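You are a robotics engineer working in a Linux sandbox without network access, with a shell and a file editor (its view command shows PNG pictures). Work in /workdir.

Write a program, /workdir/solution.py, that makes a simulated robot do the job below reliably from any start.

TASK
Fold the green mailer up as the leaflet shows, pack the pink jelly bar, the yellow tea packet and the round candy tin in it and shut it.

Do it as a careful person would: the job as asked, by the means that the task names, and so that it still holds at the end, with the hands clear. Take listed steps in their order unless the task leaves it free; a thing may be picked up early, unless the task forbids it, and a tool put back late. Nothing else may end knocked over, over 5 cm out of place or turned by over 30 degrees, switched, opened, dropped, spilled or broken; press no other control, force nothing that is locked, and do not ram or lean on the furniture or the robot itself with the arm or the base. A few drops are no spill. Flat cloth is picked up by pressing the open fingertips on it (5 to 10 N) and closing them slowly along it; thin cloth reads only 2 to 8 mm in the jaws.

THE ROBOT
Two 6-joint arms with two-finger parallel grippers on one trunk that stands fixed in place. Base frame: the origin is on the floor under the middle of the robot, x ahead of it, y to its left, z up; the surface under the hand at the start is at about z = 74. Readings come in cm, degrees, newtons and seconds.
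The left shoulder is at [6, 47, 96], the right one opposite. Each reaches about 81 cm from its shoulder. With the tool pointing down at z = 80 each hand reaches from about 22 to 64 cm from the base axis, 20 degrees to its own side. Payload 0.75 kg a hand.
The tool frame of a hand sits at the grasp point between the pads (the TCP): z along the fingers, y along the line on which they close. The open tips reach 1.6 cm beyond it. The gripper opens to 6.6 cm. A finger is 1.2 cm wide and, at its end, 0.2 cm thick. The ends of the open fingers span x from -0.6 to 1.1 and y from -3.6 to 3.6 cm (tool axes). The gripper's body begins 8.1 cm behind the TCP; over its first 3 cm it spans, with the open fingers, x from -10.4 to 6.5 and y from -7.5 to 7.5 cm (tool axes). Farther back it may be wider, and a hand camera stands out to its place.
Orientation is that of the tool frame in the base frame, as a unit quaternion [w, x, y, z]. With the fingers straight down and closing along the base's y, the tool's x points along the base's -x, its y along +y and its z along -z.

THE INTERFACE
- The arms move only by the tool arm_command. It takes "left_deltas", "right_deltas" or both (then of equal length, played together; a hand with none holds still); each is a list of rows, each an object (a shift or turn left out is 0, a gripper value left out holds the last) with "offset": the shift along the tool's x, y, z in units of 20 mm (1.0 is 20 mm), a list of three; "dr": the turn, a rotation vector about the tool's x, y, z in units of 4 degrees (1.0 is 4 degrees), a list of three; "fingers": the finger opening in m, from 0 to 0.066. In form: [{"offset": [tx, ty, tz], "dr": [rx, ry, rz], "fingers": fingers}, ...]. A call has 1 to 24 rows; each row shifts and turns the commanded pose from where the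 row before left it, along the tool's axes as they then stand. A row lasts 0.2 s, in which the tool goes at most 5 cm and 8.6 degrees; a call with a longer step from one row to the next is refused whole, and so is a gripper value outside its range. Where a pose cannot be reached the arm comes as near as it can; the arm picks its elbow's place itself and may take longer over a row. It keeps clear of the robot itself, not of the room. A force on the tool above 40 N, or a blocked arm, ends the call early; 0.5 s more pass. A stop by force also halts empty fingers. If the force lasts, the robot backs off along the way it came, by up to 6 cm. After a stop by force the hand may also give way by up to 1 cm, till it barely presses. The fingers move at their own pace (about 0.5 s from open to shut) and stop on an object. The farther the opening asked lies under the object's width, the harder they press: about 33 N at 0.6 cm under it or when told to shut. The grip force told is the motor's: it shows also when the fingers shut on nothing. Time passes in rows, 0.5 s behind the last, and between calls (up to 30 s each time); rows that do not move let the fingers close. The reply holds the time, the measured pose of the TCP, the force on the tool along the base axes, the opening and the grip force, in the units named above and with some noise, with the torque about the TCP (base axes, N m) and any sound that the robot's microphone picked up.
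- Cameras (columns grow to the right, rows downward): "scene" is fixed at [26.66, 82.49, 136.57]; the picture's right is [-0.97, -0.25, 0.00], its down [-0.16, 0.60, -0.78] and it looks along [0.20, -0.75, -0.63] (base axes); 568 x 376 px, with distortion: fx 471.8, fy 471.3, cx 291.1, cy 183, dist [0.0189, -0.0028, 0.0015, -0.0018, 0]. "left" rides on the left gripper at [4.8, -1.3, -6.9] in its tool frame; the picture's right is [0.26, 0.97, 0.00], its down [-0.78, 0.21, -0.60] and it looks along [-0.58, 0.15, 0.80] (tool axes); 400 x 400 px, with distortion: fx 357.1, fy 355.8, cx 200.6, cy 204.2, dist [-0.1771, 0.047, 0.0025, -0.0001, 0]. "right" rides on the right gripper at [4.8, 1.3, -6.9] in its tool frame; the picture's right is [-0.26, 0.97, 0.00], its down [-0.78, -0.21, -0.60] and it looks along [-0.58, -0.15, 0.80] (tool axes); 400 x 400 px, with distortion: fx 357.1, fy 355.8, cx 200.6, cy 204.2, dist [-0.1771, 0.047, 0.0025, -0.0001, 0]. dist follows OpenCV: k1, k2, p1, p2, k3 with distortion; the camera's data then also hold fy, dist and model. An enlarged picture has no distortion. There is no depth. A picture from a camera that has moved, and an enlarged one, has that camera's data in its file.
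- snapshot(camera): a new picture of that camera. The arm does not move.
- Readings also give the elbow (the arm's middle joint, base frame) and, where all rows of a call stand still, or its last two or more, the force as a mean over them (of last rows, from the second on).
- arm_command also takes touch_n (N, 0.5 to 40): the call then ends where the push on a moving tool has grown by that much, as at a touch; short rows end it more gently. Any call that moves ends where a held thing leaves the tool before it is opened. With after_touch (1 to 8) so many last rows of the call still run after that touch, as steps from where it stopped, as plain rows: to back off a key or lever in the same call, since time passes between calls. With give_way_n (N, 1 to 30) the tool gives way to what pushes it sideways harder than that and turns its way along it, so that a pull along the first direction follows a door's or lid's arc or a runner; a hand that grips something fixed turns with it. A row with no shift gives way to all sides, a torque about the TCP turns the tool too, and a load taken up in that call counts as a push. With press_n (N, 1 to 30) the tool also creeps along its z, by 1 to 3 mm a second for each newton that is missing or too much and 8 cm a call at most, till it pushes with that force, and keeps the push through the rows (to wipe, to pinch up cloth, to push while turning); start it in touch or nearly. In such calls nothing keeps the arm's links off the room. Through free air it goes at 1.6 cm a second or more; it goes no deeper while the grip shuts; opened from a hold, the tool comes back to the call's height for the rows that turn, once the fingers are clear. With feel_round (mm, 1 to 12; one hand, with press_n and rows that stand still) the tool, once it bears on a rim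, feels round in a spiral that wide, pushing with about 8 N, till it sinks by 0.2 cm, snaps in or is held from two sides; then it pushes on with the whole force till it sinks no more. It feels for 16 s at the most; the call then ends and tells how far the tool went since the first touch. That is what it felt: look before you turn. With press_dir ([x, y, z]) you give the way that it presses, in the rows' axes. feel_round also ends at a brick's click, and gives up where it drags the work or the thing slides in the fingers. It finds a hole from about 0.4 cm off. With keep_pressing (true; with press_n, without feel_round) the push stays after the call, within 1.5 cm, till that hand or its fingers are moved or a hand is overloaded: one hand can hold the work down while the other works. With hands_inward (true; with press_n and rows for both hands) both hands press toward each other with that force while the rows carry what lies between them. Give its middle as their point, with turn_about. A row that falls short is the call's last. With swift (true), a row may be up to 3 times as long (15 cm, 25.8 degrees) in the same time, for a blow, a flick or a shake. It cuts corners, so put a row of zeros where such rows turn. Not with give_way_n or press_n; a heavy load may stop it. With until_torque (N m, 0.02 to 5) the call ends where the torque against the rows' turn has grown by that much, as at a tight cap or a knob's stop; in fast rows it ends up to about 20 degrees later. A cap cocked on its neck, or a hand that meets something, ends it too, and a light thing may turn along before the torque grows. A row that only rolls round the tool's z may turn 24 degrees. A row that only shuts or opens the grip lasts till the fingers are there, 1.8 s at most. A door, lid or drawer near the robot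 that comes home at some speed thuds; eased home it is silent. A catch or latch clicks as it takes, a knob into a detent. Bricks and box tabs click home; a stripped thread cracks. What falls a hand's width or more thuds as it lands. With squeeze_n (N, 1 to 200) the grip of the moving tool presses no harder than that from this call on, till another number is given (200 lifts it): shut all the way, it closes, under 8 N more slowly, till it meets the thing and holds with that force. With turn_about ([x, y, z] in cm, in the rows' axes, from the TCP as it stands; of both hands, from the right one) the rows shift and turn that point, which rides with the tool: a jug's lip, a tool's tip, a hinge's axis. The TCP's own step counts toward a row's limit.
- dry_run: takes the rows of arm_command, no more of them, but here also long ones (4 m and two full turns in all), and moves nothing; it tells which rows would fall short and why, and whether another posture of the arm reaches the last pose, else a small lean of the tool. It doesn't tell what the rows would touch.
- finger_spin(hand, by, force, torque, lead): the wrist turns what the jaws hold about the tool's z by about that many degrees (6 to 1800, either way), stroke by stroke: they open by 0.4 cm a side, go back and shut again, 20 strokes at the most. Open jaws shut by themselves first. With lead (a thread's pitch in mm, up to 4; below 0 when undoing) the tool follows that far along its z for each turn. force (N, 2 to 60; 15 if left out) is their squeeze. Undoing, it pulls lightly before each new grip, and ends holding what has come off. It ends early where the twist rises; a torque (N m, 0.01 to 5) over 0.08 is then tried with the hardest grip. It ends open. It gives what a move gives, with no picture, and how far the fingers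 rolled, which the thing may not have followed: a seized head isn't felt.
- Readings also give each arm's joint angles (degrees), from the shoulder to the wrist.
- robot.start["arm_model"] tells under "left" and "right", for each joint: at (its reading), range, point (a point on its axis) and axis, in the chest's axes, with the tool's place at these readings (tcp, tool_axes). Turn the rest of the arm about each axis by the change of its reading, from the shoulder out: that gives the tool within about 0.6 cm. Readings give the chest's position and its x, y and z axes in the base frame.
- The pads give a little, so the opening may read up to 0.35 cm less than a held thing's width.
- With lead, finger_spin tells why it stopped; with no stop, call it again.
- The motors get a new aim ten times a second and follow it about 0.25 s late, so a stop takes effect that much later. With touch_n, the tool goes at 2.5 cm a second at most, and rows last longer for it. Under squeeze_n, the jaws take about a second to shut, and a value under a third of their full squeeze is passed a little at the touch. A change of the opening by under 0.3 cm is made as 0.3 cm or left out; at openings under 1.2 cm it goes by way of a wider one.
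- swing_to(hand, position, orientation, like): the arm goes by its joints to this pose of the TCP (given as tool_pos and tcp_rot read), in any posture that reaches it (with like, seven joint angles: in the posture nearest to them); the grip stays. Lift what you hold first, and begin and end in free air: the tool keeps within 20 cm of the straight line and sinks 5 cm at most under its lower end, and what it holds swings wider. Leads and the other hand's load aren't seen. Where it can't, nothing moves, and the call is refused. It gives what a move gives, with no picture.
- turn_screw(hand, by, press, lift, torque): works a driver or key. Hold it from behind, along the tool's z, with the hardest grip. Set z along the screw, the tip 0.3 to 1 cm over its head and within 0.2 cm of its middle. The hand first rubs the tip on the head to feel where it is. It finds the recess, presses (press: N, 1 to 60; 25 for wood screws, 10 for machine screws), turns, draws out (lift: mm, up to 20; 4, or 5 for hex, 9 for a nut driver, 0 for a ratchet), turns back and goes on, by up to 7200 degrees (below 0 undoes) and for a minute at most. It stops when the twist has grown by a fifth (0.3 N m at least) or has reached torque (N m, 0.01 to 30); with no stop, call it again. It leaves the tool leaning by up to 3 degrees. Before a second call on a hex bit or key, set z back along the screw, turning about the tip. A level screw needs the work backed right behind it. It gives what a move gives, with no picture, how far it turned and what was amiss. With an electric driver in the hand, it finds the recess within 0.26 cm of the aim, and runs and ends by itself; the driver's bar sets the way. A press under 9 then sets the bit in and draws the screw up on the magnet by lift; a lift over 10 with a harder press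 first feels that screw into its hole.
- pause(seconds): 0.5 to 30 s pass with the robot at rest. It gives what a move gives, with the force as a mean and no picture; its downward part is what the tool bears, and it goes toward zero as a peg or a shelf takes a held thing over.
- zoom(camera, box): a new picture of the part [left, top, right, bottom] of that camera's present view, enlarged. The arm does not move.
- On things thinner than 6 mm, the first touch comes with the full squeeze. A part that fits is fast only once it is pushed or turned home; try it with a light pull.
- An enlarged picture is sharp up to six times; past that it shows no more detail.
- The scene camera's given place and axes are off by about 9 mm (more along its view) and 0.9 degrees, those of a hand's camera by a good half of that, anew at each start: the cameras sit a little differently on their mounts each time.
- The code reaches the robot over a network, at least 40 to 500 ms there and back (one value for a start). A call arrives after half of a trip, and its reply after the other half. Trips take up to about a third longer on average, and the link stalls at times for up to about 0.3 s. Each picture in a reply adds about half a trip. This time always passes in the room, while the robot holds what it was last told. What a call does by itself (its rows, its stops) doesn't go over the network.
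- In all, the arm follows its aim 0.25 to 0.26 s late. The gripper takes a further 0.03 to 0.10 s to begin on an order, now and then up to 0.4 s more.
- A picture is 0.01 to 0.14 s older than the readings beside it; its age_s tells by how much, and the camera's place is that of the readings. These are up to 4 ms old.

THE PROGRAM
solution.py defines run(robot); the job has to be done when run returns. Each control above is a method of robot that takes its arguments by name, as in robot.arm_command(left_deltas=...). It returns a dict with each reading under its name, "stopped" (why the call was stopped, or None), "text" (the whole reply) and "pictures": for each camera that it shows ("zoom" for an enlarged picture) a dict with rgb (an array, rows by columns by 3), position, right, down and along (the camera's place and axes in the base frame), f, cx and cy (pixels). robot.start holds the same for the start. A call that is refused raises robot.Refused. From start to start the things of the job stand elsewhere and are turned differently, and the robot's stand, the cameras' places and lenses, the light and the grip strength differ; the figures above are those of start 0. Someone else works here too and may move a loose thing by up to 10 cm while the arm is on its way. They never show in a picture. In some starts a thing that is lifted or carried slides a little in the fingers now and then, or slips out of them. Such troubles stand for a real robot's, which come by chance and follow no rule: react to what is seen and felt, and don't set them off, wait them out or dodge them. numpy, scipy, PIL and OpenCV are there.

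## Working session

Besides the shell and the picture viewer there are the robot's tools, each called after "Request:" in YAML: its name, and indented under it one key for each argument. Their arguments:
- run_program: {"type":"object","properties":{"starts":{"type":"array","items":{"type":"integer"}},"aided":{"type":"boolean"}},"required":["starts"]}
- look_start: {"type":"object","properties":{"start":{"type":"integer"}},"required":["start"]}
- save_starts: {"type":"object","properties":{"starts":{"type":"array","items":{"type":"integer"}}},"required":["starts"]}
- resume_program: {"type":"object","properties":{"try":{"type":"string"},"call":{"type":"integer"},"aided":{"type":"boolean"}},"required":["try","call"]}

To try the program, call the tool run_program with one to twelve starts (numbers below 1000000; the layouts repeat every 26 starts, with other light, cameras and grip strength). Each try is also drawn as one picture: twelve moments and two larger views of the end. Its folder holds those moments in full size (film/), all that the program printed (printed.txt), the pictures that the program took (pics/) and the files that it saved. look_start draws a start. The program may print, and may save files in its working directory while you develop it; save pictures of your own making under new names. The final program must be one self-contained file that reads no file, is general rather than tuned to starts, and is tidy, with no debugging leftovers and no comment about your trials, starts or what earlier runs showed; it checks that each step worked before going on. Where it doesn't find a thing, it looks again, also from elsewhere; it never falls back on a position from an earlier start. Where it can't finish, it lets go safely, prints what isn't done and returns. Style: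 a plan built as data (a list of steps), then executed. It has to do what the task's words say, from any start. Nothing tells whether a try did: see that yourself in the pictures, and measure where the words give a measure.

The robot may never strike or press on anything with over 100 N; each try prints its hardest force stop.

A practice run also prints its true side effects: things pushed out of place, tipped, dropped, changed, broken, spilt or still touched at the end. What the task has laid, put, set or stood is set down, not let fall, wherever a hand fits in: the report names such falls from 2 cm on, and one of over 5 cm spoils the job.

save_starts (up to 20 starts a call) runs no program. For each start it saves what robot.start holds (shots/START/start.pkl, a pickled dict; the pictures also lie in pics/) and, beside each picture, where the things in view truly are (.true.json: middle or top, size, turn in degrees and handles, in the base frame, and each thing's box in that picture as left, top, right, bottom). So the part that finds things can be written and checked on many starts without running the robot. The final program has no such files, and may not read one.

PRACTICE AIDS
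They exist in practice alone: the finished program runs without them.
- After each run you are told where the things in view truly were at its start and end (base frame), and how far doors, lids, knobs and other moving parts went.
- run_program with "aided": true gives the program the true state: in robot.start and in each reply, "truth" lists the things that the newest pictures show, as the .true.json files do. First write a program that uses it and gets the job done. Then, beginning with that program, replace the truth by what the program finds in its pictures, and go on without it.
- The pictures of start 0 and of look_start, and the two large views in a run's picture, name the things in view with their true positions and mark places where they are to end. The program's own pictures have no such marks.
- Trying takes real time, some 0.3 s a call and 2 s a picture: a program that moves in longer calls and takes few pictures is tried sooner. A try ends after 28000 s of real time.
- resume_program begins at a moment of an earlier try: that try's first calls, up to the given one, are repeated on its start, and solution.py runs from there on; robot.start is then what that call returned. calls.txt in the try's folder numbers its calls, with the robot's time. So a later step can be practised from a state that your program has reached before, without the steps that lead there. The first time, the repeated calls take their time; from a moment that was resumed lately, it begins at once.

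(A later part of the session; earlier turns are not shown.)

```bash
cd /workdir && cat src/ops.py src/look.py
```

```text
# A move is (hand, keys, options). With options None the hand travels through free air to its one key.
def cos(a):
    return np.cos(np.radians(a))


def sin(a):
    return np.sin(np.radians(a))


def to(hand, k):
    return hand, [k], None


def along(hand, keys, **options):
    return hand, list(keys), options


def press_on(hand, k, force):
    """Set a fingertip on the card under a key's point and hold it down."""
    k = set_on(k, k[POINT][2] + CARD, force)
    return [to(hand, moved(k, 2 * UP)), along(hand, [moved(k), k], step=0.8, rest=True)]


def lift_off(hand, k):
    return [along(hand, [moved(k), moved(k, 2.2 * UP)], step=1.0)]


def on_wall(end, radius, angle, y, off=0.0):
    """A point by the front (end -1) or back (end 1) wall, off cm outside its plane."""
    return end * (5.15 + radius * cos(angle) + off * sin(angle)), y, CARD / 2 + radius * sin(angle) - off * cos(angle)


def flick_front(push, down):
    """Set a fingertip on the table before the front wall, push against its edge and take it up along its arc."""
    def at(angle, out=0.0, push=0, down=0):
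        radial, onward = np.array([[-cos(angle), 0, sin(angle)], [sin(angle), 0, cos(angle)]])
        k = set_on(key((-5.15 + 0.3 * min(angle / 30, 1), -6.3, 0), 90, (-3, -28), OPEN, 1), 0)
        return moved(k, (5.9 + out) * radial, -radial * push - UP * down + onward * min(angle / 5, 3.5) * (push > 0))

    return [to("right", moved(at(0, 0.8), (0, 1, 1.3))),
            along("right", [moved(at(0, 0.8), (0, 1, 0), -UP * down), at(0, 0, 3, down), at(0, 0, push / 2, down), at(0, 0, push, down / 2)], step=0.5),
            along("right", [at(a, 0, np.interp(a, (30, 55), (push, 6))) for a in (0, 3, 6, 9, 12, 16, 20, *range(25, 66, 5))]),
            along("right", [at(65, 1.2), at(40, 2)])]


def crease_front():
    def at(radius, angle, back=-6, opening=3.5):
        return key(on_wall(-1, radius, angle, -5), 90, (back, -36), opening, 1)

    return [to("right", at(7, 12, -3, OPEN)),
            along("right", [at(5.4, 14, -3, OPEN), at(4.6, 32, -8, OPEN), at(4.2, 55, -10, OPEN), at(4.2, 90, -8, 5)], step=1.2),
            along("right", [at(4.4, a) for a in (104, 119, 134, 149, 153)], step=1.2),
            along("right", [at(4.7, 130), at(5.2, 95), at(8, 80)], step=2)]


def about_front(k, angle):
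    """The key turned inward about the front wall's crease."""
    return turned(k, (-5.15, 0, CARD / 2), (0, angle, 0))


# Ways to pinch the front wall: the fingertips' y and z, and the hand's lean and roll. BY_SIDE pinches a side wall.
LEANING = [(4.5, 2.8, 35, -90), (2.0, 3.0, 35, -90), (2.0, 3.2, 35, 90), (2.0, 2.8, 20, -90), (2.0, 2.8, 20, 90)]
UPRIGHT = [(2.0, 2.8, 0, -90), (2.0, 2.8, -12, -90)]
ASIDE = [(2.2, 4.15, 48, -90)]
BY_SIDE = [()]
HELD = 88.5
# The fingers shut firmly only in one step from an opening about this wide.
AJAR = 1.5


def grip_key(hand, style, wall=HELD):
    if not style:
        return mirror(key((-0.8, 8.0, 4.0), 180, (-38, 0)), side_of(hand))
    y, z, lean, roll = style
    return about_front(mirror(key((-5.15, y, z), roll, (0, lean)), side_of(hand)), wall - 90)


def drawn_back(k, distance, opening):
    return moved(k, -distance * key_pose(k)[:3, 2], opening=opening)


def open_grip(hand, style, rest):
    """The fingers astride a wall that rests at this angle."""
    k, sag = grip_key(hand, style), max(HELD - rest, 0)
    spread = 2.4 * sin(sag)
    return moved(k, about_front(k, -sag)[POINT] - k[POINT] - (spread / 2, 0, 0), opening=3.8 + spread)


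def pinch(hand, style, rest=90):
    """Close on a wall, which sets it upright."""
    k, wide = grip_key(hand, style), open_grip(hand, style, rest)
    ajar = k + (wide - k) * AJAR / wide[OPENING]
    return [to(hand, drawn_back(wide, 5.5, wide[OPENING])), along(hand, [wide, ajar, k, k, k], rest=True)]


def grip_anew(hand, k):
    return [along(hand, [moved(k, opening=AJAR)] * 3 + [k] * 3, rest=True)]


def let_go(hand, k):
    return [along(hand, [k, moved(k, opening=3.4), drawn_back(k, 5.5, 3.4)])]


def lid_key(a, y=4.8, radius=11.8):
    return key(on_wall(1, radius, a, y), max(18 - a * 1.05, -80), (-15 + min(a, 60) * 0.25, 53 + min(a, 40) * 0.35), OPEN, 1)


def under_lid(grip):
    at = lid_key
    raised = turned(turned(grip, (25.9, 0, 0), (0, 9, 0)), (25.9, -6, 0), (4, 0, 0))
    return [to("left", moved(at(0, 14), 1.5 * UP)), along("right", [raised]),
            along("left", [at(1.5, 14), at(1.5, 9), at(2)]), along("right", [grip])]


def raise_back():
    at = lid_key
    return [along("left", [at(a) for a in (8, 18, 32, 48)], step=2), along("left", [at(a) for a in (63, 75, 85, 93)], step=2),
            along("left", [at(a, 4) for a in (75, 55, 40)] + [at(38, 15)], step=3)]


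def lay_back(rest):
    def at(a, y=3.8):
        return lid_key(a, y, 12.8)

    return [to("left", at(rest - 14, 15)), along("left", [at(rest - 14), at(rest + 5)], step=2),
            along("left", [at(a) for a in np.linspace(rest + 5, 105, 5)[1:]] + [lid_key(120)], step=2),
            along("left", [lid_key(132), lid_key(141, radius=10.8), lid_key(149, radius=10)], step=2)]


def back_key(angle, lean, force=0):
    slant = (180 - angle) / 2
    return key(on_wall(1, 4.8, angle, -4.5, 0.15), 0, (5, -lean), push=(-force * sin(slant), 0, -force * cos(slant)))


def ease_back():
    return [along("left", [lid_key(a) for a in (125, 105, 88, 74)] + [lid_key(74, 15)], step=3)]


DRAW_BY = (0, 11), (3, 11), (-3, 11), (8, 10), (0, 17), (-3, 17), (15, 6), (-8, 10)
HOLD_FLAT = key((3, -5.3, 0), 0, (12, 32))
HOLD_FRONT = key((3.7, 3, 0), 0, (15, 32))
HOLD_BACK = key((-1, -2.5, 0), 180, (-12, -38))
HOLD_WALL = key((-3.5, 7.7, 5.8), -90, (0, 50))
HOLD_STRIP = key((0, -15.5, 0), 90, (0, -42), OPEN)


def fold_in(hand, place, start, spare):
    """Sweep a panel inward with one finger, and squeeze it against the panel that it hangs on till the fingers are
    spare cm apart. place(angle, depth, reach, opening) gives the key for a fingertip so far from their crease."""
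    def at(angle, radius, behind=1.3):
        depth = radius * sin(angle) - 0.2 * cos(angle)
        return place(angle, depth, radius * cos(angle) + 0.6 * sin(angle), max(depth + 0.15 + behind, 0))

    shut = place(180, spare / 2 + 0.2, -2.8, spare)
    return [to(hand, at(start - 28, 5.4)),
            along(hand, [at(a, 3.25) for a in np.linspace(start - 24, 72, 8)], step=1.0),
            along(hand, [at(100, 3.1, 1.0), at(125, 3.0, 0.5)], step=1.0),
            along(hand, [at(150, 2.9, 0.1)] + [shut] * 4, step=1.2),
            along(hand, [at(140, 3.0, 0.8), at(100, 3.3), at(65, 5.3, 1.2)], step=2)]


def from_side(hand, end, hinge, heights, leans, pivot, tilt, tip_first=0):
    """For fold_in on an upright crease of a panel that stands at the front (end -1) or back (end 1),
    tilted outward about a pivot this high."""
    def place(angle, depth, reach, opening):
        height, lean = (np.interp(angle, (70, 165), ends) for ends in (heights, leans))
        trail = end * np.interp(angle, (-35, 0, 28, 60), (0, tip_first, tip_first, 0))
        k = key((end * (5.15 - depth), hinge + reach, height), -90, (trail, lean), opening, -end)
        return mirror(turned(k, (end * 5.15, 0, pivot), (0, end * tilt, 0)), side_of(hand))

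    return place


def fold_ear(hand, end, wall, start=0):
    return fold_in(hand, from_side(hand, end, 8.0, (1.8, 2.8), (42, 57), CARD / 2, 90 - wall, 14 * (end > 0)), start, 0.85)


def right_back(hand, start):
    """Push the back wall upright from behind with the outer finger."""
    def at(angle, away=0):
        k = drawn_back(key(on_wall(1, 4.4, 90, 7.0, 0.15), -90, (0, 55), OPEN, 1), away, OPEN)
        return mirror(turned(k, (5.15, 0, CARD / 2), (0, 90 - angle, 0)), side_of(hand))

    return [to(hand, at(start - 12, 4)), along(hand, [at(start - 12), at(96), at(96), at(start - 8), at(start - 8, 4)], step=1.0)]


def fold_wing(hand, lid, start=42):
    return fold_in(hand, from_side(hand, 1, 7.2, (10.6, 11.3), (62, 70), 5.95, -lid), start, 0)


def bend_wing(hand, lid, start=0, most=88):
    def at(angle, opening=0, away=0):
        k = drawn_back(key((5.15, 7.2 + 2.9, 5.95 + 5.9), -90, (0, 46)), away, opening)
        k = turned(turned(k, (5.15, 7.2, 0), (0, 0, angle)), (5.15, 0, 5.95), (0, -lid, 0))
        return mirror(k, side_of(hand))

    back = 0.56 * most - 6
    return [to(hand, at(start, 5, 4.5)), along(hand, [at(start, 5), at(start, AJAR), at(start), at(start)], rest=True),
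            along(hand, [at(a) for a in np.linspace(start, most, 8)[1:]]),
            along(hand, [at(a) for a in np.linspace(most, back, 4)[1:]] + [at(back, 3), at(back, 3, 4.5)], step=2)]


def rock(hand, grip, side, top=55):
    def at(angle):
        return turned(moved(grip, -0.2 * UP * (angle > 0)), (0, side * 8.33, 0), (-side * angle, 0, 0))

    return [along(hand, [at(a) for a in np.linspace(0, top, 7)[1:]], step=2),
            along(hand, [at(a) for a in np.linspace(top, 0, 5)[1:]], step=3),
            *grip_anew(hand, grip)]


def strip_key(hand, y, z, lean, roll, opening=0, push=0):
    """The inner finger's tip by a side wall."""
    return mirror(key((-0.6, y, z), roll, (-4 - (roll + 174) / 15, lean), opening, 1, (0, 0, -push)), side_of(hand))


def astride(hand, y, z, outer_z, outer_y=8.45, push=0):
    lean = np.degrees(np.arctan2(z - outer_z, outer_y - y))
    return strip_key(hand, y, z, lean, -172 + 0.6 * lean, min(np.hypot(z - outer_z, outer_y - y), OPEN), push)


def raise_strip(hand):
    def at(angle, radius, lean):
        return strip_key(hand, 8.33 + radius * cos(angle), 0.15 + radius * sin(angle), lean, -174 + 1.8 * lean)

    return [to(hand, at(7, 14, 40)),
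            along(hand, [at(8, 10.5, 40), at(25, 10, 42), at(45, 9.8, 40), at(65, 9.6, 35), at(85, 9.6, 28)], step=2)]


def curl_strip(hand):
    def at(angle, radius, lean, opening=0):
        return strip_key(hand, 8.0 + radius * cos(angle), 5.95 + radius * sin(angle), lean, -174 + 1.8 * lean, opening)

    return [along(hand, [at(110, 3.8, 24), at(135, 4.0, 15, 3), astride(hand, 4.2, 7.8, 6.3, 10.7),
                         astride(hand, 3.7, 6.4, 4.5, 9.9), astride(hand, 3.6, 5.8, 4.2, 8.6)], step=1.2)]


def take_curled(hand, outer, slope):
    """Come astride a strip that is curled already, its inner wall at this slope, and set its outer wall up."""
    def at(part, spare=0.15):
        a, b = outer + part * (90 - outer), slope + part * (185 - slope)
        y, z = 8.33 + 5.8 * cos(a) + 0.6 * cos(b - 50), 0.15 + 5.8 * sin(a) + 0.6 * sin(b - 50)
        return astride(hand, y + 3.5 * cos(b) + spare * sin(b), z + 3.5 * sin(b) - spare * cos(b),
                       0.15 + 4.3 * sin(a) - spare * cos(a), 8.33 + 4.3 * cos(a) + spare * sin(a))

    return [to(hand, drawn_back(at(0, 0.8), 3.5, at(0, 0.8)[OPENING])),
            along(hand, [at(0, 0.8), at(0), at(0.33), at(0.67), at(1), astride(hand, 3.6, 5.8, 4.2, 8.6)], step=1.0)]


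def roll_strip(hand):
    return [along(hand, [astride(hand, 3.7, 4.8, 3.7), astride(hand, 4.0, 3.6, 3.1), astride(hand, 4.5, 2.5, 2.5),
                         astride(hand, 5.2, 1.5, 1.7)], step=0.8)]


def close_strip(hand):
    return [along(hand, [astride(hand, 6.0, 1.7, 1.9), astride(hand, 6.8, 2.1, 2.2, 8.4), astride(hand, 7.5, 2.6, 2.6, 8.2),
                         astride(hand, 7.5, 2.8, 2.8, 8.2)], step=0.6)]


def seat_tab(hand, opening=0.8):
    def at(z, push):
        return astride(hand, 7.9 - opening / 2, z, z, 7.9 + opening / 2, push)

    return [along(hand, [at(3.4, 0)] * 2), along(hand, [at(2.2, 8), at(1.4, 10)], step=0.4)]


def lower_strip(hand, width):
    return [along(hand, [astride(hand, 8.45 - width, 2.6, 2.6), astride(hand, 8.45 - width, 1.4, 1.6)])]


def leave_strip(hand):
    return [along(hand, [astride(hand, 6.4, 2.6, 2.6, 9.6), astride(hand, 6.4, 8, 7.3, 9.6)], step=2)]


def on_lid(angle, s, y, off=0.0):
    """A point s cm from the lid's crease and off cm outside its plane; the lid stands upright at angle 0."""
    return 5.15 - s * sin(angle) + off * cos(angle), y, 5.95 + s * cos(angle) + off * sin(angle)


def open_lid(hand, start=0, end=-50):
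    def at(angle, off=-0.4):
        return mirror(key(on_lid(angle, 8, 4.5, off), -130, (-30 - 0.3 * angle, 42)), side_of(hand))

    return [to(hand, at(start, -2.5)), along(hand, [at(a) for a in np.linspace(start, end, 5)], step=2),
            along(hand, [at(end / 2), at(0, -1)], step=3)]


def on_flap(lid, flap, d, y, off=0.0):
    x, _, z = on_lid(lid, 9.85, y)
    return x - d * sin(lid + flap) + off * cos(lid + flap), y, z + d * cos(lid + flap) + off * sin(lid + flap)


def fold_flap(hand, lid, start):
    def at(angle, y=4.2, opening=0):
        k = key((5.15, y, 5.95 + 9.85 + 2.8), 90, (0, 82), opening)
        k = turned(turned(k, (5.15, 0, 5.95 + 9.85), (0, -angle, 0)), (5.15, 0, 5.95), (0, -lid, 0))
        return mirror(k, side_of(hand))

    return [to(hand, at(start, 9.5, 5)), along(hand, [at(start, opening=opening) for opening in (5, AJAR, 0, 0)], rest=True),
            along(hand, map(at, np.linspace(start, 112, 9)[1:])),
            along(hand, [at(94), at(75), at(57), at(57, opening=3), at(57, 9.5, 3)], step=2)]


def raise_lid(hand, lid, flap, lean):
    """Lift a half shut lid with the fingertips under its flap."""
    def at(angle, y=5.0, off=-1.0):
        return mirror(key(on_flap(angle, flap, 3.4, y, off), -90, lean), side_of(hand))

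    return [to(hand, at(lid, 9.5, -2.4)), along(hand, [at(lid, 5, -2.4), *map(at, np.linspace(lid, -42, 8))]),
            along(hand, [at(-20), at(0, 5, -2), at(0, 9.5, -2)], step=2)]


def lid_grip(hand, lid, flap, d=3.2, s=6.6, off=0.15):
    """One fingertip on the flap, d cm from their crease, and the other on the lid."""
    front, back = np.array(on_flap(lid, flap, d, 0.5, off)), np.array(on_lid(lid, s, 0.5, off))
    x, _, z = back - front
    k = key(back, -90, (0, 20), np.hypot(x, z), 1)
    return mirror(turned(k, back, (0, -np.degrees(np.arctan2(z, x)), 0)), side_of(hand))


def tip_lid(hand, lid, flap):
    at = partial(lid_grip, hand)
    return [to(hand, at(lid, flap, 3.0, 8.0, 1.3)),
            along(hand, [at(lid, flap, 3.2, 7.8), at(lid + 14, flap + 8, 3.2, 7.4), at(14, 85, 3.2, 6.8)], step=1.0),
            along(hand, [at(20, 105), at(24, 124), at(25, 124)], step=1.0)]


def lower_lid(hand):
    at = partial(lid_grip, hand, flap=124)
    return [along(hand, map(at, (34, 42, 50)), step=1.0), along(hand, map(at, (58, 66)), step=0.8)]


def lid_tip(hand, angle, s, pitch, opening, off=0.15, push=0):
    """The rear fingertip on the lid."""
    point = on_lid(angle, s, 0.5, off)
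    return mirror(turned(key(point, -90, (0, 20), opening, 1, (0, 0, -push)), point, (0, -pitch, 0)), side_of(hand))


def press_lid(hand):
    at = partial(lid_tip, hand)
    return [along(hand, [at(69, 6.6, 24, 3.9), at(72, 6.8, 8, 5)], step=0.8),
            along(hand, [at(80, 7, -4, 5.5), at(90, 7, -8, 5.5, push=4), at(93, 7, -8, 5.5, push=8)], step=0.6),
            along(hand, [at(90, 7, -8, 5.5), at(90, 7, -8, 5.5, 4)], step=0.8)]


def item_key(x, y, z, opening):
    return key((x, y, z + 0.4), 180, (-22, 0), opening)


def put_in(size, y, level):
    """Lower a held thing into the mailer, slide it up to the back wall and let go."""
    def at(x, z, opening=0):
        return item_key(x, y, level + z, opening)

    x, wide = min(4.2 - size[0] / 2, 1.0), size[1] + 0.6
    last = x + (1.1 if size[0] > 7 else 0)
    return [to("right", at(x, 8.5 - level)), along("right", [at(x, 3), at(x, 0.6), at(last, 0.4), at(last, -0.1)], step=1.2, rest=True),
            along("right", [at(last, -0.1, wide)], grip=wide), along("right", [at(x, 8.5 - level, wide)], step=2.5, squeeze_n=200)]


# Ways to look at a point, the best first: bearing, elevation and distance.
FROM_SIDE = {"left": [(-70, 48, 41), (-55, 52, 40), (-85, 56, 38), (-40, 60, 38), (-60, 70, 38), (-60, 42, 47)],
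             "right": [(80, 48, 41), (65, 50, 42), (75, 42, 47), (95, 55, 38), (50, 58, 38), (60, 70, 38)]}
FROM_ELSEWHERE = {hand: ways[2:] + ways[:2] for hand, ways in FROM_SIDE.items()}
FROM_AFAR = {hand: [(bearing, 55, 52) for bearing, _, _ in ways] + ways for hand, ways in FROM_SIDE.items()}
LOOKS = FROM_SIDE, FROM_ELSEWHERE, FROM_AFAR
FROM_ABOVE = [(bearing, elevation, distance) for elevation, distance in ((80, 42), (80, 35), (70, 38), (62, 40))
              for bearing in (30, 60, 0, 90)]


class Lookout(Cell):
    """A cell that finds things with the hands' cameras."""

    def __init__(self, robot):
        super().__init__(robot)
        self.errors = {hand: np.zeros(12) for hand in HANDS}
        self.fingers = {}
        self.casts = {}
        self.fixed = {}
        self.packed = []

    def shot(self, hand):
        """A picture by the hand's camera, placed as well as the arm is known."""
        view = View(self.robot.snapshot(camera=hand)["pictures"][hand])
        view.hand, view.joints, view.mount = hand, self.arms[hand].q, inverse(self.arms[hand].pose) @ view.stated
        return self.placed(view)

    def placed(self, view):
        view.pose = camera_pose(self.arms[view.hand], view, self.errors[view.hand])
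        if view.hand in self.fingers:
            view.hidden, view.cast = view.hidden | (self.fingers[view.hand] < 4), self.casts[view.hand]
        return view

    def tour(self, hand, count):
        """Poses on the hand's own side that see the flat blank, with joints as different as can be."""
        arm, divide = self.arms[hand], 0.6 * self.box[1, 3] + 3
        poses = np.array([aimed(hand, apply(self.box, (*target, 0)), *way) for target, *way in product(
            ((-2, 4 * side_of(hand)), (10, 0)), range(0, 360, 20), (45, 60, 80), (28, 40), (-100, -50, 0, 50, 100))])
        q, spare = arm.kin.solve_all(poses)
        x, y, z = (poses[:, :3, :3] @ hand_shape(hand, OPEN)[1].T + poses[:, :3, 3:]).transpose(1, 0, 2)
        rooms = [spare - 2, (z - 85).min(axis=1), (self.leaflet_x - 4 + 0.3 * (z - TABLE_Z) - x).min(axis=1),
                 (side_of(hand) * (y - divide) - 4).min(axis=1), x.min(axis=1) - 8, np.degrees(q[:, 4]) - 20,
                 (np.radians([65, 120, 115, 150]) - np.abs(q[:, [1, 3, 4, 5]])).min(axis=1)]
        fit = np.flatnonzero(np.min(rooms, axis=0) > 0)
        spread = q[fit] * [2, 2, 2, 1, 1.5, 0.7]
        chosen = [np.argmin(np.linalg.norm(spread - spread.mean(axis=0), axis=1))]
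        while len(chosen) < count:
            chosen.append(np.argmax(np.linalg.norm(spread[:, None] - spread[chosen], axis=2).min(axis=1)))
        return poses[sorted(fit[chosen], key=lambda k: q[k, 5] + q[k, 3])]

    def calibrate(self, count):
        """Look at the flat blank from many poses to learn how each arm and its camera truly stand."""
        views = []
        for poses in zip(*(self.tour(hand, count) for hand in HANDS)):
            for hand, pose in zip(HANDS, poses):
                with suppress(Trouble):
                    self.reach(hand, pose, OPEN)
                    views.append(self.shot(hand))
        self.learn(views)
        return views

    def learn(self, views):
        for hand in HANDS:
            own = [view for view in views if view.hand == hand]
            if len(own) < 6:
                raise Trouble(f"the {hand} camera has too few views")
            self.fingers[hand] = find_fingers(own)
            self.casts[hand] = np.median([view.find_cast() for view in own], axis=0)
            mount = find_mount(own[0], self.fingers[hand])
            misses = np.abs(finger_errors(own[0], self.fingers[hand], mount))
            if np.abs(mount / MOUNT_SPREAD).max() > 6 or np.percentile(misses, 70) > 1.5:
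                self.fingers.clear()
                raise Trouble(f"the {hand} camera does not see its fingers well")
            self.errors[hand][6:] = mount
        sights = [(view, *sight) for view in views if (sight := sight_on_blank(self.placed(view), self.place()))]
        if len(sights) < 0.6 * len(views):
            raise Trouble("the flat mailer is not seen well")
        errors, place, misfit = fit_arms(self.arms, sights, self.fingers, self.errors, self.place())
        if np.percentile(misfit, 85) > 4:
            raise Trouble("the pictures of the flat mailer disagree")
        self.errors, self.box = errors, standing(place)
        for hand in HANDS:
            self.arms[hand].offset = errors[hand][:6]
        for view in views:
            self.placed(view)

    def turn_to(self, hand, target, ways):
        """Bring a hand's camera to look at a point in the first of these ways that is free."""
        arm = self.arms[hand]
        for way in ways:
            pose = aimed(hand, target, *way)
            if arm.opening == OPEN and np.all(np.array(gap(arm.true, pose)) < (4, 3)):
                break
            if arm.allows(arm.kin.solve(pose), OPEN):
                with suppress(Trouble):
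                    self.make_way(hand, [pose])
                    self.reach(hand, pose, OPEN)
                    break
        else:
            raise Trouble(f"the {hand} hand finds no place to look from")
        self.idle.add(hand)

    def sight(self, view):
        """The view's evidence, without what the other arm or the packed things may hide."""
        arm = self.arms[other(view.hand)]
        hulls = [apply(arm.true, hull) for hull in hand_hulls(arm.hand, arm.width)]
        forearm = self.arm_points(arm.hand)[-72:]
        hulls += [forearm[k:k + 18] for k in range(0, 60, 12)] + [np.vstack([forearm[:6], hulls[3]])]
        if self.packed:
            hulls.append(apply(self.box, cuboid((-4, 4.6), (-5.5, 5.5), (1, 3))))
        return Sight(view, view.covered(hulls, 3), self.leaflet_x)

    def estimate(self, views, expected):
        """Take the mailer's place and folds from these views; gives the misfit (cm2)."""
        before, after = (np.r_[self.place(), 0, 0, list(folds.values())] for folds in (self.folds, self.folds | expected))
        likely = np.linspace(after, before, 1 + min(2, int(np.abs(after - before).max() / 12)))
        state, misfit = fit_mailer(list(map(self.sight, views)), likely, expected, self.fixed)
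        if misfit < 160:
            self.box = standing(state[:3])
        if misfit < 25 and np.linalg.norm(state[:2] - before[:2]) < 3:
            self.folds = dict(zip(FOLDS, state[5:])) | self.fixed
        return misfit

    def views_of_mailer(self, ways):
        seeing = []
        for hand in sorted(set(HANDS) - self.staying, key=lambda hand: (hand in self.idle, hand)):
            with suppress(Trouble):
                self.turn_to(hand, self.card_points().mean(axis=0), ways[hand])
                seeing.append(hand)
        return [self.shot(hand) for hand in seeing]

    def look(self, expected=None, looks=LOOKS):
        """See with the free hands where the mailer stands and how it is folded, given some folds that are expected
        to have changed. Where it has moved far or isn't seen well, look again, then from elsewhere."""
        before, misfit = self.box, np.inf
        for ways in looks:
            last, views = self.box, self.views_of_mailer(ways)
            if views:
                misfit = self.estimate(views, expected or {})
                if misfit < 12 and gap(last, self.box)[0] < 3:
                    break
        for hand in self.staying:
            self.keys[hand] = carried(self.keys[hand], inverse(self.box) @ before)
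        if misfit >= 25:
            raise Trouble("the mailer is not seen well")
        if self.staying - set(self.load) and gap(before, self.box)[0] > 3:
            raise Trouble("the mailer has moved from under the hand")
```

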